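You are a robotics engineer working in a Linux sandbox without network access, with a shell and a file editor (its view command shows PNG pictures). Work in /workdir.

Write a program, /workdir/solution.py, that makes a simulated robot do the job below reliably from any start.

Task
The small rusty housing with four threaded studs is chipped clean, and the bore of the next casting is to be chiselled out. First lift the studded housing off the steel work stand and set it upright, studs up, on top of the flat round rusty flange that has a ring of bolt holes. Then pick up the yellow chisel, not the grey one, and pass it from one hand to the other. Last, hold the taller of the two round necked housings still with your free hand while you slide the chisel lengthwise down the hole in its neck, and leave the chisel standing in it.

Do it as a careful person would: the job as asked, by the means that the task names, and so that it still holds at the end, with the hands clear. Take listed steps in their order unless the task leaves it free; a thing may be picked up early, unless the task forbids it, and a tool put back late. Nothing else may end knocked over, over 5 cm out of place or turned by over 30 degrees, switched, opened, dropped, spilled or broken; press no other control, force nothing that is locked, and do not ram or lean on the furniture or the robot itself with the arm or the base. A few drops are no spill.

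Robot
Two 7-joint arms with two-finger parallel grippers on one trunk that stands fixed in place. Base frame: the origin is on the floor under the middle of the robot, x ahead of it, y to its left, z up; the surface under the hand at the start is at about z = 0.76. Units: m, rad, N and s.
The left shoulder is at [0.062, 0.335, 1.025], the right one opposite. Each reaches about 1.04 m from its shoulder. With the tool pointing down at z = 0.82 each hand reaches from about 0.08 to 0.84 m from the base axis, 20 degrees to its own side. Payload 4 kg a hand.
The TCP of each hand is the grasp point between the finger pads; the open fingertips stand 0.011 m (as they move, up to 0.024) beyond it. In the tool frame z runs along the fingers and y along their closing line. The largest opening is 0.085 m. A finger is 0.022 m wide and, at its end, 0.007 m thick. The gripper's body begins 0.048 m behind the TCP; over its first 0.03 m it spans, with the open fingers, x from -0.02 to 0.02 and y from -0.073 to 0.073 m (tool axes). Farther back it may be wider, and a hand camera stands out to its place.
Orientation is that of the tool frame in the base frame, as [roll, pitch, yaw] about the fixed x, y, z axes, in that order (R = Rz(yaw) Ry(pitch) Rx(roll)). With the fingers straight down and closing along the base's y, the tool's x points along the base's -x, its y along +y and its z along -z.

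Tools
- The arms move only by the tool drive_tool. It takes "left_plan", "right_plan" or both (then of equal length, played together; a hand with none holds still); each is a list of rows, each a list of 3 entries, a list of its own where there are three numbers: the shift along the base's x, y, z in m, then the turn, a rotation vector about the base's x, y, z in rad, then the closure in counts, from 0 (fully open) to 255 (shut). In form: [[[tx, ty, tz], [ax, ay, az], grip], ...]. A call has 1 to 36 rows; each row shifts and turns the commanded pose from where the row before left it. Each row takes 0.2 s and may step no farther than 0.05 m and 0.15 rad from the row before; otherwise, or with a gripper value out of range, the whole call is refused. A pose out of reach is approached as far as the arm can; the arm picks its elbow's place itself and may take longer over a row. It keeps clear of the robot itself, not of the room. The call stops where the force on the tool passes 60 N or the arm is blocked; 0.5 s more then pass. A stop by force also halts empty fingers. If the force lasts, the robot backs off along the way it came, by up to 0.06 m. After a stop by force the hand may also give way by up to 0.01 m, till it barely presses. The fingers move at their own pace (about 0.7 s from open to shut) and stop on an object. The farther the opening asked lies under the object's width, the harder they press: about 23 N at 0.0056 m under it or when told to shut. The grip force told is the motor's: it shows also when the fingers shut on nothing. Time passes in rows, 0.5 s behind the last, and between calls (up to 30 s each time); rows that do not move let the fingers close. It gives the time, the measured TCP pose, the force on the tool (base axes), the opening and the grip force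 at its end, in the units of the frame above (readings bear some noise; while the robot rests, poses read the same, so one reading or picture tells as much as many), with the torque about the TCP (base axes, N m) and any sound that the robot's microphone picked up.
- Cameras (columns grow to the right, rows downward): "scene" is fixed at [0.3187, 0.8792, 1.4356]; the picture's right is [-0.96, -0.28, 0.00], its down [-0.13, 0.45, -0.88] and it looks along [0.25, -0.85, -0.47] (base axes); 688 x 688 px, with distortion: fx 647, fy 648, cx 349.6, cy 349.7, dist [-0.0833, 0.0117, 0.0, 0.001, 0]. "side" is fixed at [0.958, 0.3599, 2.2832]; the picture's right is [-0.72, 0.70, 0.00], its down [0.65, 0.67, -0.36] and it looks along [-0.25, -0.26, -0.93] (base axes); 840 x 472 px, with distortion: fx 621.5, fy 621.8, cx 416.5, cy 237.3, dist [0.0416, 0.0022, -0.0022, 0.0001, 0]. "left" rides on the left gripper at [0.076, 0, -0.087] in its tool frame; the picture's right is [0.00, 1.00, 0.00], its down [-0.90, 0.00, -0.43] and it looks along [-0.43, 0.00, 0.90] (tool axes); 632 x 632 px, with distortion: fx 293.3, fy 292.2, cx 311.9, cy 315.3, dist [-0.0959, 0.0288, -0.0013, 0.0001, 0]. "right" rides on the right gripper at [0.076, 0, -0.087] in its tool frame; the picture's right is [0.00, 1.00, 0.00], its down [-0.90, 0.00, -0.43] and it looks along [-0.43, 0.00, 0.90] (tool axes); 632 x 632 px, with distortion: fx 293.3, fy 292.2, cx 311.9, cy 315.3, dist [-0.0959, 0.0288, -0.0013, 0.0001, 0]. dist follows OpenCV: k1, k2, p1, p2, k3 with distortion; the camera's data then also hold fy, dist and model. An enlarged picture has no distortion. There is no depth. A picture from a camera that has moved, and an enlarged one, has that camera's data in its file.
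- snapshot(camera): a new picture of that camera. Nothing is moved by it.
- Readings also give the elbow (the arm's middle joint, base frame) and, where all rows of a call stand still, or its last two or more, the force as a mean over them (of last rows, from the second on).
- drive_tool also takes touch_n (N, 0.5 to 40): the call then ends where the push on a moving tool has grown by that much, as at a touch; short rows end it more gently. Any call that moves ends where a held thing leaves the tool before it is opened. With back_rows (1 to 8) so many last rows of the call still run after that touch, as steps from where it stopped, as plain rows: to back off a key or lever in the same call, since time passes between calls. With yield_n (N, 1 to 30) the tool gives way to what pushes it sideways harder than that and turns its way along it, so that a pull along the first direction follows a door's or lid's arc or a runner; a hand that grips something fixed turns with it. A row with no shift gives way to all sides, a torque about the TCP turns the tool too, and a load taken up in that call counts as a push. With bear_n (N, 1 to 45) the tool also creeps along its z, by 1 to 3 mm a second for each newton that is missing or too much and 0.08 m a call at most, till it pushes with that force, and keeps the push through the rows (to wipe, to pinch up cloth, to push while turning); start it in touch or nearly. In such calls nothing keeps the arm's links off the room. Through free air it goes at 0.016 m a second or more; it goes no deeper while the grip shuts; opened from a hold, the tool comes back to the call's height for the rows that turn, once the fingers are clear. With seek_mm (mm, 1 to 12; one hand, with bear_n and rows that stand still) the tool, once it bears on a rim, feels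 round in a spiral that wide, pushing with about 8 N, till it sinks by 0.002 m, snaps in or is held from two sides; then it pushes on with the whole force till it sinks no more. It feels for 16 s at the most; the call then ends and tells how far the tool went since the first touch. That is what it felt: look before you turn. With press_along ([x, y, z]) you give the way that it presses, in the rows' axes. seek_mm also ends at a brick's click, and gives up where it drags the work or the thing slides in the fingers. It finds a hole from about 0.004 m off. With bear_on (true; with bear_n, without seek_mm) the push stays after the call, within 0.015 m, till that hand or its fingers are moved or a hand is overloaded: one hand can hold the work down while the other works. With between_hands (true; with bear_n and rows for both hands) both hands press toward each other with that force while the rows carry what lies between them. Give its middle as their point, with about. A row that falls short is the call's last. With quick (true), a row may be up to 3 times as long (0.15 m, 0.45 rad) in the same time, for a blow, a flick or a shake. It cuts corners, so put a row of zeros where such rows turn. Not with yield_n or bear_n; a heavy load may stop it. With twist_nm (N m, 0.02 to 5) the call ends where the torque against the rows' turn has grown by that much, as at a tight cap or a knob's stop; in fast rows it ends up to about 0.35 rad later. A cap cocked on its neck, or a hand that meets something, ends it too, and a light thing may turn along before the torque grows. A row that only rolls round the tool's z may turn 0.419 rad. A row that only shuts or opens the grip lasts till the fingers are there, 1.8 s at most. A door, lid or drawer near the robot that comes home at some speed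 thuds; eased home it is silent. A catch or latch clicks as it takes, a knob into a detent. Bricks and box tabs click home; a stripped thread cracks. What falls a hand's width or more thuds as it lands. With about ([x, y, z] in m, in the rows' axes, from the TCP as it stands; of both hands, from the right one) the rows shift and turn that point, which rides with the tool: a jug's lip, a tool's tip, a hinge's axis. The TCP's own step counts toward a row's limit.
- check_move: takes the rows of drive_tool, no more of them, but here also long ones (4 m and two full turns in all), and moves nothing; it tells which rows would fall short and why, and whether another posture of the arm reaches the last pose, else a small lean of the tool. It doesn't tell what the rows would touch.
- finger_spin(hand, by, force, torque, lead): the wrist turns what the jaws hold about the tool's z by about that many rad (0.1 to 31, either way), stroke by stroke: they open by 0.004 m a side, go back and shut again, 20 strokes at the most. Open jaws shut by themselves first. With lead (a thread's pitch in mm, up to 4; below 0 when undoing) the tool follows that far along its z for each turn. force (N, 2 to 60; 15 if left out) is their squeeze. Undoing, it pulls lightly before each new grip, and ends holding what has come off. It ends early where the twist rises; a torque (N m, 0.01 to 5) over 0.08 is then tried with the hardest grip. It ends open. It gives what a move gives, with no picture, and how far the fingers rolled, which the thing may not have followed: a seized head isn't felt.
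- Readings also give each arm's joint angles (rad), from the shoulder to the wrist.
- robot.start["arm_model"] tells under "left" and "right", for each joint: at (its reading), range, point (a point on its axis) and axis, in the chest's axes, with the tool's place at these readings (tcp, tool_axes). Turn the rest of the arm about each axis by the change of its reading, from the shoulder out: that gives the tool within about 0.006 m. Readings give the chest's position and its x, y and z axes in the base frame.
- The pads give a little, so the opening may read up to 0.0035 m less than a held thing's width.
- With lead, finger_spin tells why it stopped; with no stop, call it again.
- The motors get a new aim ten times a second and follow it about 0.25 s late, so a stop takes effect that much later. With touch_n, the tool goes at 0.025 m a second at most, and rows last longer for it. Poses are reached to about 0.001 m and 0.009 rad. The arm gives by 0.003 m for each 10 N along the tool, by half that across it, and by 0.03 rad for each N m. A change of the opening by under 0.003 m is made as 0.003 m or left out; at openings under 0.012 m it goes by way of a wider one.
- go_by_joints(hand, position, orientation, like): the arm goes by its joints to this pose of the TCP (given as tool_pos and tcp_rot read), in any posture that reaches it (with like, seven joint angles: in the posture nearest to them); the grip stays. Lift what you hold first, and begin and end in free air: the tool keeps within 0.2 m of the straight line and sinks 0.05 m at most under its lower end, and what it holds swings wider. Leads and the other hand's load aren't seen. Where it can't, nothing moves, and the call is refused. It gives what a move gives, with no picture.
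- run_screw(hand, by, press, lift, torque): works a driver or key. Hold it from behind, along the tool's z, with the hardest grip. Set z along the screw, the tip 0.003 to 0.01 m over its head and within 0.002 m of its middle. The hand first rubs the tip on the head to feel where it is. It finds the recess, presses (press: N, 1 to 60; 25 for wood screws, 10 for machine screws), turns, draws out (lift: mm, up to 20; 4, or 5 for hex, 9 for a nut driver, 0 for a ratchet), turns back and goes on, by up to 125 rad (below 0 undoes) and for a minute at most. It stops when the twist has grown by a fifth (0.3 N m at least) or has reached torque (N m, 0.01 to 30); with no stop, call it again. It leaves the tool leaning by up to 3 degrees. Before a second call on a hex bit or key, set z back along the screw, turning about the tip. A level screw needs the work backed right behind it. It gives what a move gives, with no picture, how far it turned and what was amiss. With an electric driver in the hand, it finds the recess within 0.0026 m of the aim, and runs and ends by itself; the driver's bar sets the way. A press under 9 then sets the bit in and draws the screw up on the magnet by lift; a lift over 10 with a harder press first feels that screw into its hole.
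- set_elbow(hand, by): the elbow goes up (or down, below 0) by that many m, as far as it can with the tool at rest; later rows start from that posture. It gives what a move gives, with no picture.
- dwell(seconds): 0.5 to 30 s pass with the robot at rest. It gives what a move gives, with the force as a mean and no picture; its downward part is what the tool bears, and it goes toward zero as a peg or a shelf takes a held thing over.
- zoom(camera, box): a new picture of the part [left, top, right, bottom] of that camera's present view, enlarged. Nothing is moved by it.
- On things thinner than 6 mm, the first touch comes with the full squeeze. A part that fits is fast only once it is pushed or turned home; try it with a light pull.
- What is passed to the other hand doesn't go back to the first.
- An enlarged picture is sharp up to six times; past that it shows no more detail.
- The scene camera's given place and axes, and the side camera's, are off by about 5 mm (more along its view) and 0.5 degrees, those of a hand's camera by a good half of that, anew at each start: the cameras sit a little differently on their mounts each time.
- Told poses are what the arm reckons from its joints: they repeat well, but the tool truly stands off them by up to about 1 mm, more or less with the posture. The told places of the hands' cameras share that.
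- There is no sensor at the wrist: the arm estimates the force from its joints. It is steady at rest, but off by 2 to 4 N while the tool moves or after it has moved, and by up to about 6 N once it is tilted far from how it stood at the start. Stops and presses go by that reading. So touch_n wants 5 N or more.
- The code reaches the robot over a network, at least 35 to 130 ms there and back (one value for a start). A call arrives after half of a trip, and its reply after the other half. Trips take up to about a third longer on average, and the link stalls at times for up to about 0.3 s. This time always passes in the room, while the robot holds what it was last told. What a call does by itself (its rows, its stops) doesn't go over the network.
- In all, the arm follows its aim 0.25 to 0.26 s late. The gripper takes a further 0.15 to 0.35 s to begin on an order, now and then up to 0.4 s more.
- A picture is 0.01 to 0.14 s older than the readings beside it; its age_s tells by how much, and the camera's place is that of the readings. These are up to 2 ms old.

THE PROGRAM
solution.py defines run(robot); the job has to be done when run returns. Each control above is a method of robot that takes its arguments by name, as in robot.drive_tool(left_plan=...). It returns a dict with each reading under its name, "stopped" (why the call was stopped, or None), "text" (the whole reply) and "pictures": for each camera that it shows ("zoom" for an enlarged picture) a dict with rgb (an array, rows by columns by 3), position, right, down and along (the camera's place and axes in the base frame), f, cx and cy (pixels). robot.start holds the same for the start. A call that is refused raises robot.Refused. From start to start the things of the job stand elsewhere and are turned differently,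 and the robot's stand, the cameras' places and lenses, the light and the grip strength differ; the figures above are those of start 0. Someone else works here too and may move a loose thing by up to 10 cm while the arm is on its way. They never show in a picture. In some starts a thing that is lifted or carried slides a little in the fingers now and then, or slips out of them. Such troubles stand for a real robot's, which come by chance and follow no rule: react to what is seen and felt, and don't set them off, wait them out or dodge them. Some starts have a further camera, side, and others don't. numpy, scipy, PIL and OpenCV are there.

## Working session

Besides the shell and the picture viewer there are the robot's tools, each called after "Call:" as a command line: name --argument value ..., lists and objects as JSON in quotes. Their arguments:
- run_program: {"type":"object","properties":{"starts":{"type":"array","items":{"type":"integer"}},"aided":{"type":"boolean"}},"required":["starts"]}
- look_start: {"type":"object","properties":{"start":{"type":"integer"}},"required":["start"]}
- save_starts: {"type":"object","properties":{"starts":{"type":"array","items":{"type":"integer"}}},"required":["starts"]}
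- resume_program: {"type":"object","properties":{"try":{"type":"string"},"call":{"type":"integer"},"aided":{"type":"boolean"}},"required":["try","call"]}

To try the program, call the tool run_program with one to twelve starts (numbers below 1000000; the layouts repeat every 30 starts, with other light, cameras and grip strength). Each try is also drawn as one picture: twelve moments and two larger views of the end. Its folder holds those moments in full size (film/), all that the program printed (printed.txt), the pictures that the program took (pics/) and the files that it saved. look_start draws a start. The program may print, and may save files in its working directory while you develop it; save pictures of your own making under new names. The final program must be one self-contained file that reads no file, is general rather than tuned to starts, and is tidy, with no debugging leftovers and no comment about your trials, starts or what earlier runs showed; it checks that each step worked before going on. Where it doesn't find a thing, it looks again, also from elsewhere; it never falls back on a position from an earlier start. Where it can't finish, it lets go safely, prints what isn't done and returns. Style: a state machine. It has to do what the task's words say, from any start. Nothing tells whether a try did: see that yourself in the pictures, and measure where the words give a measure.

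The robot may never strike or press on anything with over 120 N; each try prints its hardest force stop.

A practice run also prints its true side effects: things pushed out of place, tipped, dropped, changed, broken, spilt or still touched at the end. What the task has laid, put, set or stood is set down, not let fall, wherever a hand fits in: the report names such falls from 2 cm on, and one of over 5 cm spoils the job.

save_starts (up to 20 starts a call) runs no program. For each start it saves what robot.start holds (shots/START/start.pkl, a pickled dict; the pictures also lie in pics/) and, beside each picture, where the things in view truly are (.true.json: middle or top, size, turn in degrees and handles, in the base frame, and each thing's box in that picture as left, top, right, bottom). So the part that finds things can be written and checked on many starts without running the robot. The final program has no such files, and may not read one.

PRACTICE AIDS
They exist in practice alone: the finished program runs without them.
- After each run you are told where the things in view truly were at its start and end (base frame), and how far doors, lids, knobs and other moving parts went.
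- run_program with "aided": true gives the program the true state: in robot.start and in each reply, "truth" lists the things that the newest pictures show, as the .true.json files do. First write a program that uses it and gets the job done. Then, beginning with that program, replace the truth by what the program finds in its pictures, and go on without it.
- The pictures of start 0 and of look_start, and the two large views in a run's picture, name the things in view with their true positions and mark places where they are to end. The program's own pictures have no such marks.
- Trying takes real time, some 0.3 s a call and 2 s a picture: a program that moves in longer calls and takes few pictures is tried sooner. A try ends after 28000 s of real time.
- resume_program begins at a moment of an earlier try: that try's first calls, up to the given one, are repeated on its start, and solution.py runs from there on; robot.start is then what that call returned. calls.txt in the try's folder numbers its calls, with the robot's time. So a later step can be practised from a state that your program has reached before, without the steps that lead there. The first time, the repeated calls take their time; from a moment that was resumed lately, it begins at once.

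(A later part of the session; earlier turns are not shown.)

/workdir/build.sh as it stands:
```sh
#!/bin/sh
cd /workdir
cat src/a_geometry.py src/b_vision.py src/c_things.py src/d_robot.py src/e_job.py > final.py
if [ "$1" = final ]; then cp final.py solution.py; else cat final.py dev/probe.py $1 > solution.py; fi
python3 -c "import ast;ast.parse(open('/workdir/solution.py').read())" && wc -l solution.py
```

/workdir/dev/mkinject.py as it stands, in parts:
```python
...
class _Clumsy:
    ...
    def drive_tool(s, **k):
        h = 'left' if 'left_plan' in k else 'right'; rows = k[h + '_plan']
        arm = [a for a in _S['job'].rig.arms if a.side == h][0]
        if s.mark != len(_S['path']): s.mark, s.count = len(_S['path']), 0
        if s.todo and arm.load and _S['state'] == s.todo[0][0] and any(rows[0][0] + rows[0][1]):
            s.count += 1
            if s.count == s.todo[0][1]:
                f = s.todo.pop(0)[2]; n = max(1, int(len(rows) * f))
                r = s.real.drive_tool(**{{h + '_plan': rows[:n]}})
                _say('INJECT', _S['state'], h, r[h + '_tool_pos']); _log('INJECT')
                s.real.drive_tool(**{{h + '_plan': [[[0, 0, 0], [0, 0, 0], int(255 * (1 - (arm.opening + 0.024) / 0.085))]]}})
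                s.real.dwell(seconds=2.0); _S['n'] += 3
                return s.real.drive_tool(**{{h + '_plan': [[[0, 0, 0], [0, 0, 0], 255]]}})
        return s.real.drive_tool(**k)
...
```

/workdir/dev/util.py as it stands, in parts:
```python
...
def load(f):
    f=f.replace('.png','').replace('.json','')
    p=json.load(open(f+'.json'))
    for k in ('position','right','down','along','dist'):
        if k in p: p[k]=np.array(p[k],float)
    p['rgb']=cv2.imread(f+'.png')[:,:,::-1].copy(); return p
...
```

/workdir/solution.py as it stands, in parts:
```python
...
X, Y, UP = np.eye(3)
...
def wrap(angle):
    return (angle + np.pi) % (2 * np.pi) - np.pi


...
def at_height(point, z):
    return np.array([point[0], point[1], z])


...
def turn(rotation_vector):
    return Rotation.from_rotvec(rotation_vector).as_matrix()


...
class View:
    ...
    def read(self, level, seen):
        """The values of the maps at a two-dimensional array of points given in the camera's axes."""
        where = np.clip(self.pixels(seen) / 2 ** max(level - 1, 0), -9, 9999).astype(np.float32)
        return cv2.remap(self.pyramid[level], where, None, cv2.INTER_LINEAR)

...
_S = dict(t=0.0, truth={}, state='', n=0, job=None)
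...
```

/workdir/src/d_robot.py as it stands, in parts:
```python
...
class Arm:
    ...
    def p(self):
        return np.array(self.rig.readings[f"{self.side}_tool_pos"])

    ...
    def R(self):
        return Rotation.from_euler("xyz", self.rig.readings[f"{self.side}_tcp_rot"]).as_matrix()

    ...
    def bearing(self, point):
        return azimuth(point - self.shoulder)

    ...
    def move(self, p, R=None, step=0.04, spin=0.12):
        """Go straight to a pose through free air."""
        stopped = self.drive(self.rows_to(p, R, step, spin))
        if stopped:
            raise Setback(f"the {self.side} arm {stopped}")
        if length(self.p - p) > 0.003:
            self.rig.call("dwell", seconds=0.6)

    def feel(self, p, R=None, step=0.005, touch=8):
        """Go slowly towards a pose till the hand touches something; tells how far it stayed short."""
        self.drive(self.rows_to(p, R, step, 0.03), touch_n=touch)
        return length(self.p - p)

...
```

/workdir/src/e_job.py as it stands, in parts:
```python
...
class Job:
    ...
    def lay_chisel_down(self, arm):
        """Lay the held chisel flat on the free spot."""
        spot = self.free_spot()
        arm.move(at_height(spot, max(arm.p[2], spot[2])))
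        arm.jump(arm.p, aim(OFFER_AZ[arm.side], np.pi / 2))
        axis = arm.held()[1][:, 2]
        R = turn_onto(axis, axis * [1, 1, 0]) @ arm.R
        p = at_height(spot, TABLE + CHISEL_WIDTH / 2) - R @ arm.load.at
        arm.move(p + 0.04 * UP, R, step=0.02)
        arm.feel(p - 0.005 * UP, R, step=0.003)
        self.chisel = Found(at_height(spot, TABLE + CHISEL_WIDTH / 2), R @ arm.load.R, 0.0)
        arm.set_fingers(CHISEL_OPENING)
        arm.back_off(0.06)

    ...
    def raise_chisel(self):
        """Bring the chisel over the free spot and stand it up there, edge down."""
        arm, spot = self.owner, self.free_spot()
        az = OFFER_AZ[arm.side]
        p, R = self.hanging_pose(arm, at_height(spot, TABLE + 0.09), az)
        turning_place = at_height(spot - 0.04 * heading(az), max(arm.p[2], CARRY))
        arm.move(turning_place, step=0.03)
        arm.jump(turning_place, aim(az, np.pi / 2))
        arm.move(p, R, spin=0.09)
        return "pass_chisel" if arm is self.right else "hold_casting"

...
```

```bash
cd /workdir && python3 - <<'E'
s=open('src/d_robot.py').read()
s=s.replace('''    def feel(self, p, R=None''','''    def swing_to(self, p):
        """Go straight to a place, turning with the arm so that the wrist need not."""
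        self.move(p, turn(UP * wrap(self.bearing(p) - self.bearing(self.p))) @ self.R, step=0.03)

    def feel(self, p, R=None''')
open('src/d_robot.py','w').write(s)
s=open('src/e_job.py').read()
s=s.replace("        arm.move(turning_place, step=0.03)\n","        arm.swing_to(turning_place)\n")
s=s.replace("        arm.move(at_height(spot, max(arm.p[2], spot[2])))\n","        arm.swing_to(at_height(spot, max(arm.p[2], spot[2])))\n")
open('src/e_job.py','w').write(s)
s=open('dev/mkinject.py').read()
s=s.replace("int(255 * (1 - (arm.opening + 0.024) / 0.085))]]}})","int(255 * (1 - (arm.opening + 0.014) / 0.085))]]}})\n                if arm.load.name == 'housing': s.real.drive_tool(**{{h + '_plan': [[(-0.02 * arm.R[:, 2]).tolist(), [0, 0, 0], 0], [[0, 0, 0], [0, 0, 0], 0]]}}, quick=True); _S['n'] += 1")
open('dev/mkinject.py','w').write(s)
E
python3 dev/mkinject.py 1:set_housing:1:0.3 2:set_housing:1:0.6 3:set_housing:1:0.95 4:set_housing:2:0.6 5:set_housing:3:0.5 7:lift_housing:3:0.9 8:lift_housing:2:0.5 9:lift_housing:1:0.9 && ./build.sh dev/inject.py; tail -22 solution.py
```

```text
1444 solution.py
    def __init__(s, real):
        s.real, s.start, s.Refused, s.count, s.mark = real, real.start, real.Refused, 0, None
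        y = [t for t in real.start['truth'] if 'yellow' in t['name']][0]['centre']
        s.todo = list(min(_PLAN.items(), key=lambda kv: np.hypot(kv[0][0] - y[0], kv[0][1] - y[1]))[1])
    def __getattr__(s, name): return getattr(s.real, name)
    def drive_tool(s, **k):
        h = 'left' if 'left_plan' in k else 'right'; rows = k[h + '_plan']
        arm = [a for a in _S['job'].rig.arms if a.side == h][0]
        if s.mark != len(_S['path']): s.mark, s.count = len(_S['path']), 0
        if s.todo and arm.load and _S['state'] == s.todo[0][0] and any(rows[0][0] + rows[0][1]):
            s.count += 1
            if s.count == s.todo[0][1]:
                f = s.todo.pop(0)[2]; n = max(1, int(len(rows) * f))
                r = s.real.drive_tool(**{h + '_plan': rows[:n]})
                _say('INJECT', _S['state'], h, r[h + '_tool_pos']); _log('INJECT')
                s.real.drive_tool(**{h + '_plan': [[[0, 0, 0], [0, 0, 0], int(255 * (1 - (arm.opening + 0.014) / 0.085))]]})
                if arm.load.name == 'housing': s.real.drive_tool(**{h + '_plan': [[(-0.02 * arm.R[:, 2]).tolist(), [0, 0, 0], 0], [[0, 0, 0], [0, 0, 0], 0]]}, quick=True); _S['n'] += 1
                s.real.dwell(seconds=2.0); _S['n'] += 3
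                return s.real.drive_tool(**{h + '_plan': [[[0, 0, 0], [0, 0, 0], 255]]})
        return s.real.drive_tool(**k)
_run2 = run
def run(robot): _run2(_Clumsy(robot))
```

Call:
run_program --starts '[1,2,3,4,5,7,8,9]' --aided true

```text
start 1: the program ran to its end; ended at 217 s after 99 calls; force stops 0; side effects: none; picture: runs/018_start1/film.png
truly, at the start (base frame, m): studded suction housing middle [0.873, 0.053, 1.022], turned -87.0 degrees; adapter flange middle [0.693, -0.411, 0.775], turned -82.0 degrees; yellow cold chisel middle [0.465, -0.378, 0.771], turned -3.0 degrees; tall bearing housing middle [0.744, 0.363, 0.819], turned -65.0 degrees; tall housing bush top [0.744, 0.363, 0.76], turned -90.0 degrees
truly, at the end (base frame, m): studded suction housing middle [0.696, -0.412, 0.827], turned -151.0 degrees; adapter flange middle [0.693, -0.411, 0.775], turned -82.0 degrees; yellow cold chisel middle [0.738, 0.357, 0.857], turned 43.0 degrees; tall bearing housing middle [0.743, 0.362, 0.819], turned -66.0 degrees; tall housing bush top [0.743, 0.362, 0.76], turned -91.0 degrees; scale flake middle [0.806, 0.182, 0.967], turned -70.0 degrees; scale flake middle [0.848, 0.188, 0.967], turned 20.0 degrees; short bearing housing middle [0.605, 0.411, 0.794], turned -43.0 degrees; steel work stand middle [0.87, 0.092, 0.892], turned -75.0 degrees; rust flake middle [0.551, 0.669, 0.762], turned 103.0 degrees; rust flake middle [1.013, 0.314, 0.762], turned 87.0 degrees
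truly, parts that move: lattice gate turns from 32 (shut) to -35 (open) degrees: 0 at the start, 0 to 0 on the way, 0 at the end; slatted gate leaf turns from 0 (shut) to 170 (open) degrees: 0 at the start, 0 to 0 on the way, 0 at the end
INJECT set_housing right [0.6332, -0.1076, 1.072]
216.4 The job is done.

start 2: the program ran to its end; ended at 205 s after 97 calls; force stops 0; side effects: none; picture: runs/018_start2/film.png
truly, at the start (base frame, m): studded suction housing middle [0.872, 0.003, 1.022], turned -87.0 degrees; adapter flange middle [0.693, -0.461, 0.775], turned -82.0 degrees; yellow cold chisel middle [0.493, -0.44, 0.771], turned 176.0 degrees; tall bearing housing middle [0.744, 0.313, 0.819], turned -65.0 degrees; tall housing bush top [0.744, 0.313, 0.76], turned -90.0 degrees
truly, at the end (base frame, m): studded suction housing middle [0.697, -0.461, 0.827], turned -150.0 degrees; adapter flange middle [0.693, -0.461, 0.775], turned -82.0 degrees; yellow cold chisel middle [0.744, 0.312, 0.858], turned 43.0 degrees; tall bearing housing middle [0.742, 0.313, 0.819], turned -65.0 degrees; tall housing bush top [0.742, 0.313, 0.76], turned -90.0 degrees; scale flake middle [0.806, 0.132, 0.967], turned -70.0 degrees; short bearing housing middle [0.605, 0.361, 0.794], turned -43.0 degrees; scale flake middle [0.848, 0.138, 0.967], turned 20.0 degrees; steel work stand middle [0.87, 0.042, 0.892], turned -75.0 degrees; rust flake middle [0.551, 0.619, 0.762], turned 103.0 degrees; rust flake middle [1.013, 0.264, 0.762], turned 87.0 degrees
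truly, parts that move: lattice gate turns from 32 (shut) to -35 (open) degrees: 0 at the start, 0 to 0 on the way, 0 at the end; slatted gate leaf turns from 0 (shut) to 170 (open) degrees: 0 at the start, 0 to 0 on the way, 0 at the end
INJECT set_housing right [0.6206, -0.2532, 1.0392]
205.0 The job is done.

start 3: the program ran to its end; ended at 223 s after 97 calls; force stops 0; side effects: none; picture: runs/018_start3/film.png
truly, at the start (base frame, m): studded suction housing middle [0.872, 0.003, 1.022], turned -87.0 degrees; adapter flange middle [0.693, -0.461, 0.775], turned -82.0 degrees; yellow cold chisel middle [0.48, -0.324, 0.771], turned -7.0 degrees; tall bearing housing middle [0.744, 0.313, 0.819], turned -65.0 degrees; tall housing bush top [0.744, 0.313, 0.76], turned -90.0 degrees
truly, at the end (base frame, m): studded suction housing middle [0.7, -0.462, 0.827], turned -174.0 degrees; adapter flange middle [0.693, -0.461, 0.775], turned -82.0 degrees; yellow cold chisel middle [0.737, 0.308, 0.858], turned 42.0 degrees; tall bearing housing middle [0.742, 0.313, 0.819], turned -67.0 degrees; tall housing bush top [0.742, 0.313, 0.76], turned -92.0 degrees; scale flake middle [0.806, 0.132, 0.967], turned -70.0 degrees; short bearing housing middle [0.605, 0.361, 0.794], turned -43.0 degrees; scale flake middle [0.848, 0.138, 0.967], turned 20.0 degrees; steel work stand middle [0.87, 0.042, 0.892], turned -75.0 degrees; rust flake middle [0.551, 0.619, 0.762], turned 103.0 degrees; rust flake middle [1.013, 0.264, 0.762], turned 87.0 degrees
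truly, parts that move: lattice gate turns from 32 (shut) to -35 (open) degrees: 0 at the start, 0 to 0 on the way, 0 at the end; slatted gate leaf turns from 0 (shut) to 170 (open) degrees: 0 at the start, 0 to 0 on the way, 0 at the end
INJECT set_housing right [0.6353, -0.3506, 0.9948]
222.8 The job is done.

start 4: the program ran to its end; ended at 213 s after 97 calls; force stops 0; side effects: none; picture: runs/018_start4/film.png
truly, at the start (base frame, m): studded suction housing middle [0.872, 0.003, 1.022], turned -87.0 degrees; adapter flange middle [0.693, -0.461, 0.775], turned -82.0 degrees; yellow cold chisel middle [0.564, -0.242, 0.771], turned 172.0 degrees; tall bearing housing middle [0.744, 0.313, 0.819], turned -65.0 degrees; tall housing bush top [0.744, 0.313, 0.76], turned -90.0 degrees
truly, at the end (base frame, m): studded suction housing middle [0.694, -0.462, 0.827], turned -130.0 degrees; adapter flange middle [0.693, -0.461, 0.775], turned -82.0 degrees; yellow cold chisel middle [0.748, 0.318, 0.858], turned -136.0 degrees; tall bearing housing middle [0.743, 0.313, 0.819], turned -65.0 degrees; scale flake middle [0.806, 0.132, 0.967], turned -70.0 degrees; short bearing housing middle [0.605, 0.361, 0.794], turned -43.0 degrees; scale flake middle [0.848, 0.138, 0.967], turned 20.0 degrees; steel work stand middle [0.87, 0.042, 0.892], turned -75.0 degrees; rust flake middle [0.551, 0.619, 0.762], turned 103.0 degrees; rust flake middle [1.013, 0.264, 0.762], turned 87.0 degrees
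truly, parts that move: lattice gate turns from 32 (shut) to -35 (open) degrees: 0 at the start, 0 to 0 on the way, 0 at the end; slatted gate leaf turns from 0 (shut) to 170 (open) degrees: 0 at the start, 0 to 0 on the way, 0 at the end
INJECT set_housing right [0.6457, -0.4351, 0.9296]
212.1 The job is done.

start 5: the program ran to its end; ended at 234 s after 112 calls; force stops 0; side effects: none; picture: runs/018_start5/film.png
truly, at the start (base frame, m): studded suction housing middle [0.873, 0.053, 1.022], turned -87.0 degrees; adapter flange middle [0.693, -0.411, 0.775], turned -82.0 degrees; yellow cold chisel middle [0.512, -0.052, 0.771], turned 168.0 degrees; tall bearing housing middle [0.744, 0.363, 0.819], turned -65.0 degrees; tall housing bush top [0.744, 0.363, 0.76], turned -90.0 degrees
truly, at the end (base frame, m): studded suction housing middle [0.695, -0.409, 0.827], turned -146.0 degrees; adapter flange middle [0.693, -0.411, 0.775], turned -82.0 degrees; yellow cold chisel middle [0.747, 0.368, 0.858], turned -134.0 degrees; tall bearing housing middle [0.742, 0.363, 0.819], turned -65.0 degrees; tall housing bush top [0.742, 0.363, 0.76], turned -90.0 degrees; scale flake middle [0.806, 0.182, 0.967], turned -70.0 degrees; scale flake middle [0.848, 0.188, 0.967], turned 20.0 degrees; short bearing housing middle [0.605, 0.411, 0.794], turned -43.0 degrees; steel work stand middle [0.87, 0.092, 0.892], turned -75.0 degrees; rust flake middle [0.551, 0.669, 0.762], turned 103.0 degrees; rust flake middle [1.013, 0.314, 0.762], turned 87.0 degrees
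truly, parts that move: lattice gate turns from 32 (shut) to -35 (open) degrees: 0 at the start, 0 to 0 on the way, 0 at the end; slatted gate leaf turns from 0 (shut) to 170 (open) degrees: 0 at the start, 0 to 0 on the way, 0 at the end
INJECT set_housing right [0.6665, -0.3792, 0.8743]
233.7 The job is done.
repeats {'grip_chisel': 2}

start 7: the program ran to its end; ended at 234 s after 112 calls; force stops 0; side effects: none; picture: runs/018_start7/film.png
truly, at the start (base frame, m): studded suction housing middle [0.873, 0.103, 1.022], turned -87.0 degrees; adapter flange middle [0.693, -0.361, 0.775], turned -82.0 degrees; yellow cold chisel middle [0.425, -0.169, 0.771], turned -116.0 degrees; tall bearing housing middle [0.744, 0.413, 0.819], turned -65.0 degrees; tall housing bush top [0.744, 0.413, 0.76], turned -90.0 degrees
truly, at the end (base frame, m): studded suction housing middle [0.696, -0.362, 0.827], turned -170.0 degrees; adapter flange middle [0.693, -0.361, 0.775], turned -82.0 degrees; yellow cold chisel middle [0.739, 0.406, 0.857], turned 46.0 degrees; tall bearing housing middle [0.742, 0.412, 0.819], turned -68.0 degrees; tall housing bush top [0.742, 0.412, 0.76], turned -93.0 degrees; scale flake middle [0.806, 0.232, 0.967], turned -70.0 degrees; scale flake middle [0.848, 0.238, 0.967], turned 20.0 degrees; short bearing housing middle [0.605, 0.461, 0.794], turned -43.0 degrees; steel work stand middle [0.87, 0.142, 0.892], turned -75.0 degrees; rust flake middle [0.551, 0.719, 0.762], turned 103.0 degrees; rust flake middle [1.013, 0.364, 0.762], turned 87.0 degrees
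truly, parts that move: lattice gate turns from 32 (shut) to -35 (open) degrees: 0 at the start, 0 to 0 on the way, 0 at the end; slatted gate leaf turns from 0 (shut) to 170 (open) degrees: 0 at the start, 0 to 0 on the way, 0 at the end
INJECT lift_housing right [0.6764, 0.0493, 1.1068]
234.2 The job is done.
repeats {'grip_chisel': 2}

start 8: the program ran to its end; ended at 289 s after 123 calls; force stops 0; side effects: none; picture: runs/018_start8/film.png
truly, at the start (base frame, m): studded suction housing middle [0.873, 0.053, 1.022], turned -87.0 degrees; adapter flange middle [0.693, -0.411, 0.775], turned -82.0 degrees; yellow cold chisel middle [0.493, -0.124, 0.771], turned 1.0 degrees; tall bearing housing middle [0.744, 0.363, 0.819], turned -65.0 degrees; tall housing bush top [0.744, 0.363, 0.76], turned -90.0 degrees
truly, at the end (base frame, m): studded suction housing middle [0.694, -0.411, 0.827], turned -131.0 degrees; adapter flange middle [0.693, -0.411, 0.775], turned -82.0 degrees; yellow cold chisel middle [0.738, 0.358, 0.857], turned 43.0 degrees; tall bearing housing middle [0.743, 0.363, 0.819], turned -65.0 degrees; tall housing bush top [0.743, 0.363, 0.76], turned -90.0 degrees; scale flake middle [0.806, 0.182, 0.967], turned -70.0 degrees; scale flake middle [0.848, 0.188, 0.967], turned 20.0 degrees; short bearing housing middle [0.605, 0.411, 0.794], turned -43.0 degrees; steel work stand middle [0.87, 0.092, 0.892], turned -75.0 degrees; rust flake middle [0.551, 0.669, 0.762], turned 103.0 degrees; rust flake middle [1.013, 0.314, 0.762], turned 87.0 degrees
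truly, parts that move: lattice gate turns from 32 (shut) to -35 (open) degrees: 0 at the start, 0 to 0 on the way, 0 at the end; slatted gate leaf turns from 0 (shut) to 170 (open) degrees: 0 at the start, 0 to 0 on the way, 0 at the end
INJECT lift_housing right [0.7969, 0.0363, 1.099]
78.9 lift_housing: the housing slipped out of the right hand
289.1 The job is done.
repeats {'grip_housing': 2, 'lift_housing': 2}

start 9: the program ran to its end; ended at 281 s after 122 calls; force stops 0; side effects: none; picture: runs/018_start9/film.png
truly, at the start (base frame, m): studded suction housing middle [0.922, 0.003, 1.022], turned -87.0 degrees; adapter flange middle [0.743, -0.461, 0.775], turned -82.0 degrees; yellow cold chisel middle [0.635, -0.084, 0.771], turned 104.0 degrees; tall bearing housing middle [0.794, 0.313, 0.819], turned -65.0 degrees; tall housing bush top [0.794, 0.313, 0.76], turned -90.0 degrees
truly, at the end (base frame, m): studded suction housing middle [0.747, -0.461, 0.827], turned -151.0 degrees; adapter flange middle [0.743, -0.461, 0.775], turned -82.0 degrees; yellow cold chisel middle [0.794, 0.311, 0.858], turned 40.0 degrees; tall bearing housing middle [0.793, 0.314, 0.819], turned -65.0 degrees; tall housing bush top [0.793, 0.314, 0.76], turned -90.0 degrees; scale flake middle [0.856, 0.132, 0.967], turned -70.0 degrees; short bearing housing middle [0.655, 0.361, 0.794], turned -43.0 degrees; scale flake middle [0.898, 0.138, 0.967], turned 20.0 degrees; steel work stand middle [0.92, 0.042, 0.892], turned -75.0 degrees; rust flake middle [0.601, 0.619, 0.762], turned 103.0 degrees; rust flake middle [1.063, 0.264, 0.762], turned 87.0 degrees
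truly, parts that move: lattice gate turns from 32 (shut) to -35 (open) degrees: 0 at the start, 0 to 0 on the way, 0 at the end; slatted gate leaf turns from 0 (shut) to 170 (open) degrees: 0 at the start, 0 to 0 on the way, 0 at the end
INJECT lift_housing right [0.874, -0.0065, 1.0839]
80.8 lift_housing: the housing slipped out of the right hand
281.2 The job is done.
repeats {'grip_housing': 2, 'lift_housing': 2}
```

```bash
cd /workdir && python3 - <<'E'
s=open('dev/mkinject.py').read()
s=s.replace("[[(-0.02 * arm.R[:, 2]).tolist(), [0, 0, 0], 0], [[0, 0, 0], [0, 0, 0], 0]]}}, quick=True)","[[(-0.02 * arm.R[:, 2]).tolist(), (0.14 * np.cross(UP, arm.R[:, 2])).tolist(), 150]] * 3}})")
open('dev/mkinject.py','w').write(s)
E
python3 dev/mkinject.py 1:set_housing:1:0.3 2:set_housing:1:0.6 3:set_housing:1:0.95 4:set_housing:2:0.6 5:set_housing:3:0.5 7:lift_housing:3:0.9 11:set_housing:1:0.8 12:set_housing:2:0.9 && ./build.sh dev/inject.py; grep -c 'UP, arm.R' solution.py
```

```text
1444 solution.py
2
```

Call:
run_program --starts '[1,2,3,4,5,7,11,12]' --aided true

```text
start 1: the program ran to its end; ended at 216 s after 99 calls; force stops 0; side effects: none; picture: runs/019_start1/film.png
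truly, at the start (base frame, m): studded suction housing middle [0.873, 0.053, 1.022], turned -87.0 degrees; adapter flange middle [0.693, -0.411, 0.775], turned -82.0 degrees; yellow cold chisel middle [0.465, -0.378, 0.771], turned -3.0 degrees; tall bearing housing middle [0.744, 0.363, 0.819], turned -65.0 degrees; tall housing bush top [0.744, 0.363, 0.76], turned -90.0 degrees
truly, at the end (base frame, m): studded suction housing middle [0.701, -0.417, 0.827], turned -151.0 degrees; adapter flange middle [0.693, -0.411, 0.775], turned -82.0 degrees; yellow cold chisel middle [0.737, 0.358, 0.857], turned 43.0 degrees; tall bearing housing middle [0.742, 0.363, 0.819], turned -65.0 degrees; tall housing bush top [0.742, 0.363, 0.76], turned -90.0 degrees; scale flake middle [0.806, 0.182, 0.967], turned -70.0 degrees; scale flake middle [0.848, 0.188, 0.967], turned 20.0 degrees; short bearing housing middle [0.605, 0.411, 0.794], turned -43.0 degrees; steel work stand middle [0.87, 0.092, 0.892], turned -75.0 degrees; rust flake middle [0.551, 0.669, 0.762], turned 103.0 degrees; rust flake middle [1.013, 0.314, 0.762], turned 87.0 degrees
truly, parts that move: lattice gate turns from 32 (shut) to -35 (open) degrees: 0 at the start, 0 to 0 on the way, 0 at the end; slatted gate leaf turns from 0 (shut) to 170 (open) degrees: 0 at the start, 0 to 0 on the way, 0 at the end
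INJECT set_housing right [0.6317, -0.1063, 1.0728]
215.5 The job is done.

start 2: the program ran to its end; ended at 544 s after 194 calls; force stops 0; side effects: suction housing was dropped, not set down; studded suction housing was let fall 15 cm into its place; picture: runs/019_start2/film.png
truly, at the start (base frame, m): studded suction housing middle [0.872, 0.003, 1.022], turned -87.0 degrees; adapter flange middle [0.693, -0.461, 0.775], turned -82.0 degrees; yellow cold chisel middle [0.493, -0.44, 0.771], turned 176.0 degrees; tall bearing housing middle [0.744, 0.313, 0.819], turned -65.0 degrees; tall housing bush top [0.744, 0.313, 0.76], turned -90.0 degrees
truly, at the end (base frame, m): studded suction housing middle [0.602, -0.29, 0.813], turned -105.0 degrees; adapter flange middle [0.693, -0.461, 0.775], turned -82.0 degrees; yellow cold chisel middle [0.493, -0.44, 0.771], turned 176.0 degrees; tall bearing housing middle [0.744, 0.313, 0.819], turned -65.0 degrees; tall housing bush top [0.744, 0.313, 0.76], turned -90.0 degrees; lattice gate middle [0.476, -0.686, 1.183], turned to 0.0 degrees (shut 32.0, open -35.0); slatted gate leaf middle [0.364, -0.741, 1.186], turned to 0.0 degrees (shut 0.0, open 170.0); short bearing housing middle [0.605, 0.361, 0.794], turned -43.0 degrees; swarf crumb middle [0.615, -0.559, 0.762], turned 10.0 degrees; rusty wire offcut middle [0.611, -0.585, 0.761], turned -112.0 degrees; rusty wire offcut middle [0.651, -0.547, 0.761], turned 168.0 degrees
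truly, parts that move: lattice gate turns from 32 (shut) to -35 (open) degrees: 0 at the start, 0 to 0 on the way, 0 at the end; slatted gate leaf turns from 0 (shut) to 170 (open) degrees: 0 at the start, 0 to 0 on the way, 0 at the end
INJECT set_housing right [0.6204, -0.2533, 1.0402]
90.4 set_housing: the housing slipped out of the right hand
543.7 Giving up: search_housing does not succeed.
543.7 Not done: set the studded housing on the flange.
543.7 Not done: pass the yellow chisel from hand to hand.
543.7 Not done: stand the chisel in the tall housing's bore.
repeats {'search_housing': 12}

start 3: the program ran to its end; ended at 535 s after 194 calls; force stops 0; side effects: suction housing was dropped, not set down; studded suction housing was let fall 14 cm into its place; picture: runs/019_start3/film.png
truly, at the start (base frame, m): studded suction housing middle [0.872, 0.003, 1.022], turned -87.0 degrees; adapter flange middle [0.693, -0.461, 0.775], turned -82.0 degrees; yellow cold chisel middle [0.48, -0.324, 0.771], turned -7.0 degrees; tall bearing housing middle [0.744, 0.313, 0.819], turned -65.0 degrees; tall housing bush top [0.744, 0.313, 0.76], turned -90.0 degrees
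truly, at the end (base frame, m): studded suction housing middle [0.628, -0.499, 0.804], turned -99.0 degrees; adapter flange middle [0.694, -0.461, 0.775], turned -82.0 degrees; yellow cold chisel middle [0.48, -0.324, 0.771], turned -7.0 degrees; tall bearing housing middle [0.744, 0.313, 0.819], turned -65.0 degrees; tall housing bush top [0.744, 0.313, 0.76], turned -90.0 degrees; lattice gate middle [0.476, -0.686, 1.183], turned to 0.0 degrees (shut 32.0, open -35.0); slatted gate leaf middle [0.364, -0.741, 1.186], turned to 0.0 degrees (shut 0.0, open 170.0); short bearing housing middle [0.605, 0.361, 0.794], turned -43.0 degrees; rust flake middle [0.551, 0.619, 0.762], turned 103.0 degrees; rusty wire offcut middle [0.611, -0.585, 0.761], turned -112.0 degrees
truly, parts that move: lattice gate turns from 32 (shut) to -35 (open) degrees: 0 at the start, 0 to 0 on the way, 0 at the end; slatted gate leaf turns from 0 (shut) to 170 (open) degrees: 0 at the start, 0 to 0 on the way, 0 at the end
INJECT set_housing right [0.6361, -0.3488, 0.9937]
92.7 set_housing: the housing slipped out of the right hand
535.1 Giving up: search_housing does not succeed.
535.1 Not done: set the studded housing on the flange.
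535.1 Not done: pass the yellow chisel from hand to hand.
535.1 Not done: stand the chisel in the tall housing's bore.
repeats {'search_housing': 12}

start 4: the program ran to its end; ended at 208 s after 97 calls; force stops 0; side effects: none; picture: runs/019_start4/film.png
truly, at the start (base frame, m): studded suction housing middle [0.872, 0.003, 1.022], turned -87.0 degrees; adapter flange middle [0.693, -0.461, 0.775], turned -82.0 degrees; yellow cold chisel middle [0.564, -0.242, 0.771], turned 172.0 degrees; tall bearing housing middle [0.744, 0.313, 0.819], turned -65.0 degrees; tall housing bush top [0.744, 0.313, 0.76], turned -90.0 degrees
truly, at the end (base frame, m): studded suction housing middle [0.698, -0.466, 0.827], turned -132.0 degrees; adapter flange middle [0.693, -0.461, 0.775], turned -82.0 degrees; yellow cold chisel middle [0.747, 0.317, 0.858], turned -135.0 degrees; tall bearing housing middle [0.743, 0.311, 0.819], turned -64.0 degrees; scale flake middle [0.806, 0.132, 0.967], turned -70.0 degrees; short bearing housing middle [0.605, 0.361, 0.794], turned -43.0 degrees; scale flake middle [0.848, 0.138, 0.967], turned 20.0 degrees; steel work stand middle [0.87, 0.042, 0.892], turned -75.0 degrees; rust flake middle [0.551, 0.619, 0.762], turned 103.0 degrees; rust flake middle [1.013, 0.264, 0.762], turned 87.0 degrees
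truly, parts that move: lattice gate turns from 32 (shut) to -35 (open) degrees: 0 at the start, 0 to 0 on the way, 0 at the end; slatted gate leaf turns from 0 (shut) to 170 (open) degrees: 0 at the start, 0 to 0 on the way, 0 at the end
INJECT set_housing right [0.6443, -0.4351, 0.9294]
207.8 The job is done.

start 5: the program ran to its end; ended at 252 s after 121 calls; force stops 0; side effects: none; picture: runs/019_start5/film.png
truly, at the start (base frame, m): studded suction housing middle [0.873, 0.053, 1.022], turned -87.0 degrees; adapter flange middle [0.693, -0.411, 0.775], turned -82.0 degrees; yellow cold chisel middle [0.512, -0.052, 0.771], turned 168.0 degrees; tall bearing housing middle [0.744, 0.363, 0.819], turned -65.0 degrees; tall housing bush top [0.744, 0.363, 0.76], turned -90.0 degrees
truly, at the end (base frame, m): studded suction housing middle [0.701, -0.417, 0.827], turned -144.0 degrees; adapter flange middle [0.693, -0.411, 0.775], turned -82.0 degrees; yellow cold chisel middle [0.748, 0.368, 0.858], turned -135.0 degrees; tall bearing housing middle [0.742, 0.363, 0.819], turned -65.0 degrees; tall housing bush top [0.742, 0.363, 0.76], turned -90.0 degrees; scale flake middle [0.806, 0.182, 0.967], turned -70.0 degrees; short bearing housing middle [0.605, 0.411, 0.794], turned -43.0 degrees; scale flake middle [0.848, 0.188, 0.967], turned 20.0 degrees; steel work stand middle [0.87, 0.092, 0.892], turned -75.0 degrees; rust flake middle [0.551, 0.669, 0.762], turned 103.0 degrees; rust flake middle [1.013, 0.314, 0.762], turned 87.0 degrees
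truly, parts that move: lattice gate turns from 32 (shut) to -35 (open) degrees: 0 at the start, 0 to 0 on the way, 0 at the end; slatted gate leaf turns from 0 (shut) to 170 (open) degrees: 0 at the start, 0 to 0 on the way, 0 at the end
INJECT set_housing right [0.6667, -0.3767, 0.878]
251.4 The job is done.
repeats {'set_housing': 2, 'grip_chisel': 2}

start 7: the program ran to its end; ended at 196 s after 95 calls; force stops 0; side effects: none; picture: runs/019_start7/film.png
truly, at the start (base frame, m): studded suction housing middle [0.873, 0.103, 1.022], turned -87.0 degrees; adapter flange middle [0.693, -0.361, 0.775], turned -82.0 degrees; yellow cold chisel middle [0.425, -0.169, 0.771], turned -116.0 degrees; tall bearing housing middle [0.744, 0.413, 0.819], turned -65.0 degrees; tall housing bush top [0.744, 0.413, 0.76], turned -90.0 degrees
truly, at the end (base frame, m): studded suction housing middle [0.695, -0.362, 0.827], turned -170.0 degrees; adapter flange middle [0.693, -0.361, 0.775], turned -82.0 degrees; yellow cold chisel middle [0.75, 0.415, 0.858], turned -132.0 degrees; tall bearing housing middle [0.743, 0.412, 0.819], turned -68.0 degrees; tall housing bush top [0.743, 0.412, 0.76], turned -93.0 degrees; scale flake middle [0.806, 0.232, 0.967], turned -70.0 degrees; scale flake middle [0.848, 0.238, 0.967], turned 20.0 degrees; short bearing housing middle [0.605, 0.461, 0.794], turned -43.0 degrees; steel work stand middle [0.87, 0.142, 0.892], turned -75.0 degrees; rust flake middle [0.551, 0.719, 0.762], turned 103.0 degrees; rust flake middle [1.013, 0.364, 0.762], turned 87.0 degrees
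truly, parts that move: lattice gate turns from 32 (shut) to -35 (open) degrees: 0 at the start, 0 to 0 on the way, 0 at the end; slatted gate leaf turns from 0 (shut) to 170 (open) degrees: 0 at the start, 0 to 0 on the way, 0 at the end
INJECT lift_housing right [0.6783, 0.0486, 1.1068]
79.1 lift_housing: go_by_joints was refused: it found no way there; nothing moved
195.6 The job is done.

start 11: the program ran to its end; ended at 213 s after 97 calls; force stops 0; side effects: none; picture: runs/019_start11/film.png
truly, at the start (base frame, m): studded suction housing middle [0.873, 0.053, 1.022], turned -87.0 degrees; adapter flange middle [0.693, -0.411, 0.775], turned -82.0 degrees; yellow cold chisel middle [0.505, -0.192, 0.771], turned 102.0 degrees; tall bearing housing middle [0.744, 0.363, 0.819], turned -65.0 degrees; tall housing bush top [0.744, 0.363, 0.76], turned -90.0 degrees
truly, at the end (base frame, m): studded suction housing middle [0.702, -0.416, 0.827], turned -160.0 degrees; adapter flange middle [0.693, -0.411, 0.775], turned -82.0 degrees; yellow cold chisel middle [0.748, 0.367, 0.858], turned -134.0 degrees; tall bearing housing middle [0.741, 0.365, 0.819], turned -65.0 degrees; tall housing bush top [0.741, 0.365, 0.76], turned -90.0 degrees; scale flake middle [0.806, 0.182, 0.967], turned -70.0 degrees; short bearing housing middle [0.605, 0.411, 0.794], turned -43.0 degrees; scale flake middle [0.848, 0.188, 0.967], turned 20.0 degrees; steel work stand middle [0.87, 0.092, 0.892], turned -75.0 degrees; rust flake middle [0.551, 0.669, 0.762], turned 103.0 degrees; rust flake middle [1.013, 0.314, 0.762], turned 87.0 degrees
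truly, parts that move: lattice gate turns from 32 (shut) to -35 (open) degrees: 0 at the start, 0 to 0 on the way, 0 at the end; slatted gate leaf turns from 0 (shut) to 170 (open) degrees: 0 at the start, 0 to 0 on the way, 0 at the end
INJECT set_housing right [0.6293, -0.2523, 1.0144]
213.0 The job is done.

start 12: the program ran to its end; ended at 239 s after 112 calls; force stops 0; side effects: none; picture: runs/019_start12/film.png
truly, at the start (base frame, m): studded suction housing middle [0.873, 0.053, 1.022], turned -87.0 degrees; adapter flange middle [0.693, -0.411, 0.775], turned -82.0 degrees; yellow cold chisel middle [0.512, 0.007, 0.771], turned 138.0 degrees; tall bearing housing middle [0.744, 0.363, 0.819], turned -65.0 degrees; tall housing bush top [0.744, 0.363, 0.76], turned -90.0 degrees
truly, at the end (base frame, m): studded suction housing middle [0.696, -0.417, 0.827], turned -152.0 degrees; adapter flange middle [0.693, -0.411, 0.775], turned -82.0 degrees; yellow cold chisel middle [0.748, 0.367, 0.858], turned -129.0 degrees; tall bearing housing middle [0.742, 0.364, 0.819], turned -66.0 degrees; tall housing bush top [0.742, 0.364, 0.76], turned -91.0 degrees; scale flake middle [0.806, 0.182, 0.967], turned -70.0 degrees; short bearing housing middle [0.605, 0.411, 0.794], turned -43.0 degrees; scale flake middle [0.848, 0.188, 0.967], turned 20.0 degrees; steel work stand middle [0.87, 0.092, 0.892], turned -75.0 degrees; rust flake middle [0.551, 0.669, 0.762], turned 103.0 degrees; rust flake middle [1.013, 0.314, 0.762], turned 87.0 degrees
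truly, parts that move: lattice gate turns from 32 (shut) to -35 (open) degrees: 0 at the start, 0 to 0 on the way, 0 at the end; slatted gate leaf turns from 0 (shut) to 170 (open) degrees: 0 at the start, 0 to 0 on the way, 0 at the end
INJECT set_housing right [0.6555, -0.3711, 0.9061]
239.0 The job is done.
repeats {'grip_chisel': 2}
```

```bash
cd /workdir; ./lg 019_start3 'INJECT' 22; ./lg 019_start2 'INJECT' 16 | tail -4
```

```text
INJECT
#34 92.7 drive[20] right [0.578,-0.366,0.995] F[-1.1,-0.5,2.2] w0.0  
PRINT set_housing: the housing slipped out of the right hand
== recover
#35 94.1 drive[1] right [0.578,-0.366,0.995] F[-1.1,-0.6,2.5] w0.0248  
#36 96.0 drive[6] right [0.548,-0.274,1.021] F[0.8,-0.4,1.6] w0.0248  
#37 97.0 drive[2] right [0.547,-0.274,1.1] F[0.5,1.8,0.5] w0.0248  
== search_housing
#38 107.5 go_by right [0.437,-0.368,1.168] F[-0.1,2.4,2.9] w0.0248  
#39 109.1 drive[1] right [0.437,-0.368,1.167] F[-0.5,2.7,3.4] w0.0853  
#40 112.5 go_by left [0.621,0.167,1.214] F[-0.1,-1.5,-0.8] w0.0853  
#42 114.5 go_by left [0.488,0.267,1.215] F[-0.3,-1.5,-0.3] w0.0853  
#44 117.7 go_by left [0.454,0.463,1.166] F[-0.8,-2.3,1.0] w0.0853  
#46 120.4 go_by right [0.674,-0.161,1.214] F[-2.4,-1.8,3.0] w0.0853  
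#48 122.1 go_by right [0.541,-0.194,1.218] F[-2.1,1.3,1.7] w0.0853  
#50 124.9 go_by right [0.437,-0.369,1.167] F[-1.0,0.6,2.8] w0.0853  
   find_housing -> None | true [0.628,-0.499,0.804] y-99.0 t170 
   find_housing -> None | true [0.628,-0.499,0.804] y-99.0 t170 
   find_flat_chisel -> [ 0.478 -0.324  0.771] z[ 0.99 -0.11 -0.  ] s3.94 | true [0.48,-0.324,0.771] y-7.0 t0 
== search_housing
#52 145.7 drive[1] right [0.438,-0.368,1.167] F[-1.0,0.7,2.7] w0.0853  
#53 148.8 go_by left [0.561,0.199,1.245] F[-0.2,-0.1,1.6] w0.0853  
#44 111.9 go_by left [0.455,0.463,1.166] F[0.0,-0.7,0.3] w0.0852  
#46 115.3 go_by right [0.673,-0.162,1.215] F[-0.9,-0.1,0.1] w0.0848  
#48 117.6 go_by right [0.541,-0.194,1.217] F[0.6,0.3,1.4] w0.0848  
#50 120.3 go_by right [0.438,-0.368,1.168] F[1.1,1.5,1.8] w0.0848  
```

View /workdir/runs/019_start3/film.png

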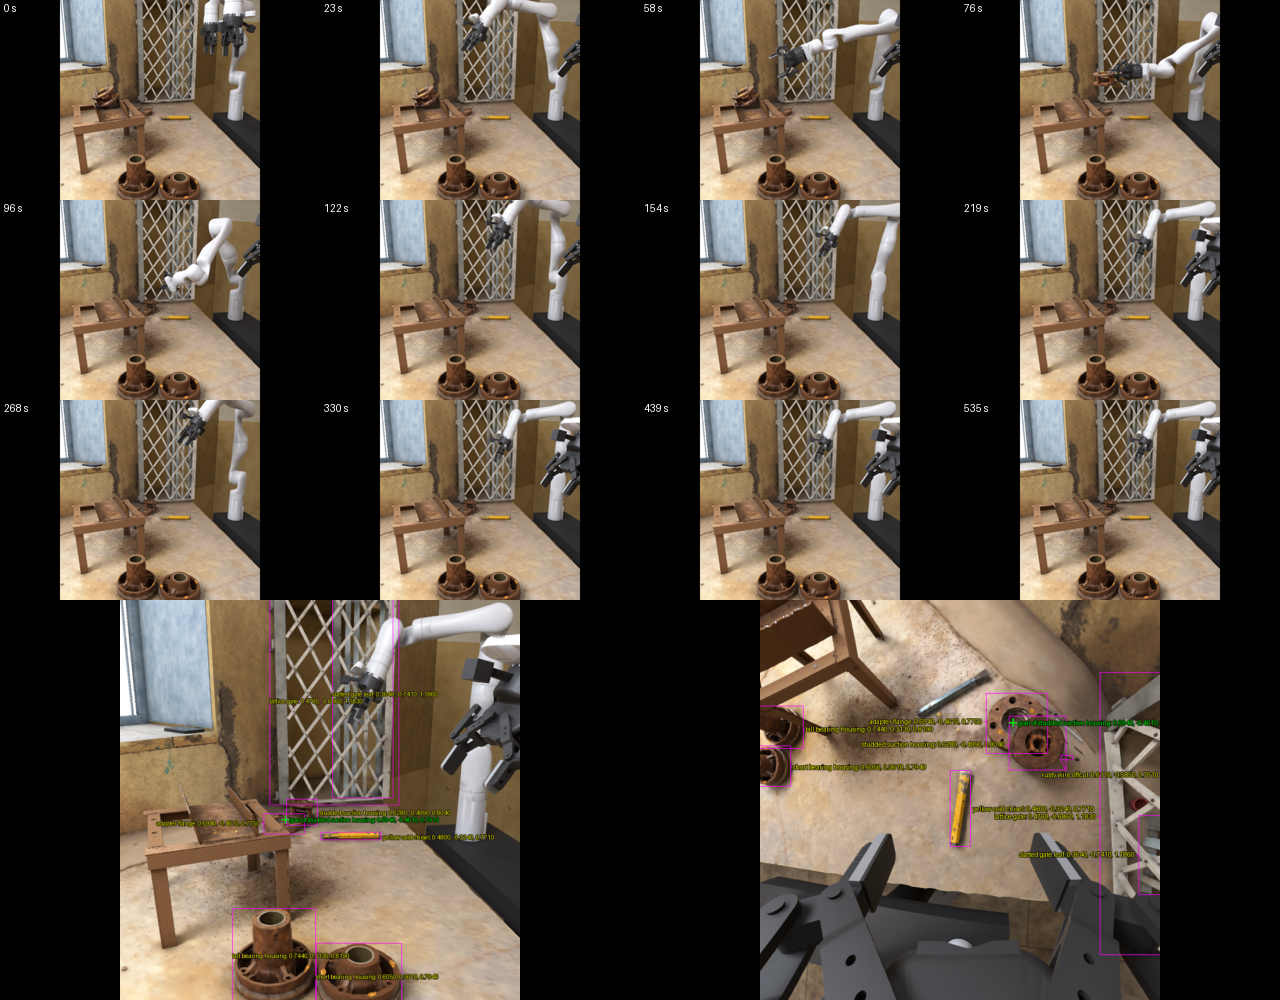

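```bash
cd /workdir && python3 dev/mkinject.py 1:hold_casting:2:0.5 2:hold_casting:2:0.75 3:hold_casting:2:1.0 4:insert_chisel:1:0.5 5:insert_chisel:1:1.0 7:insert_chisel:2:1.0 8:insert_chisel:3:0.5 9:raise_chisel:2:0.8 && ./build.sh dev/inject.py
```

```text
1444 solution.py
```

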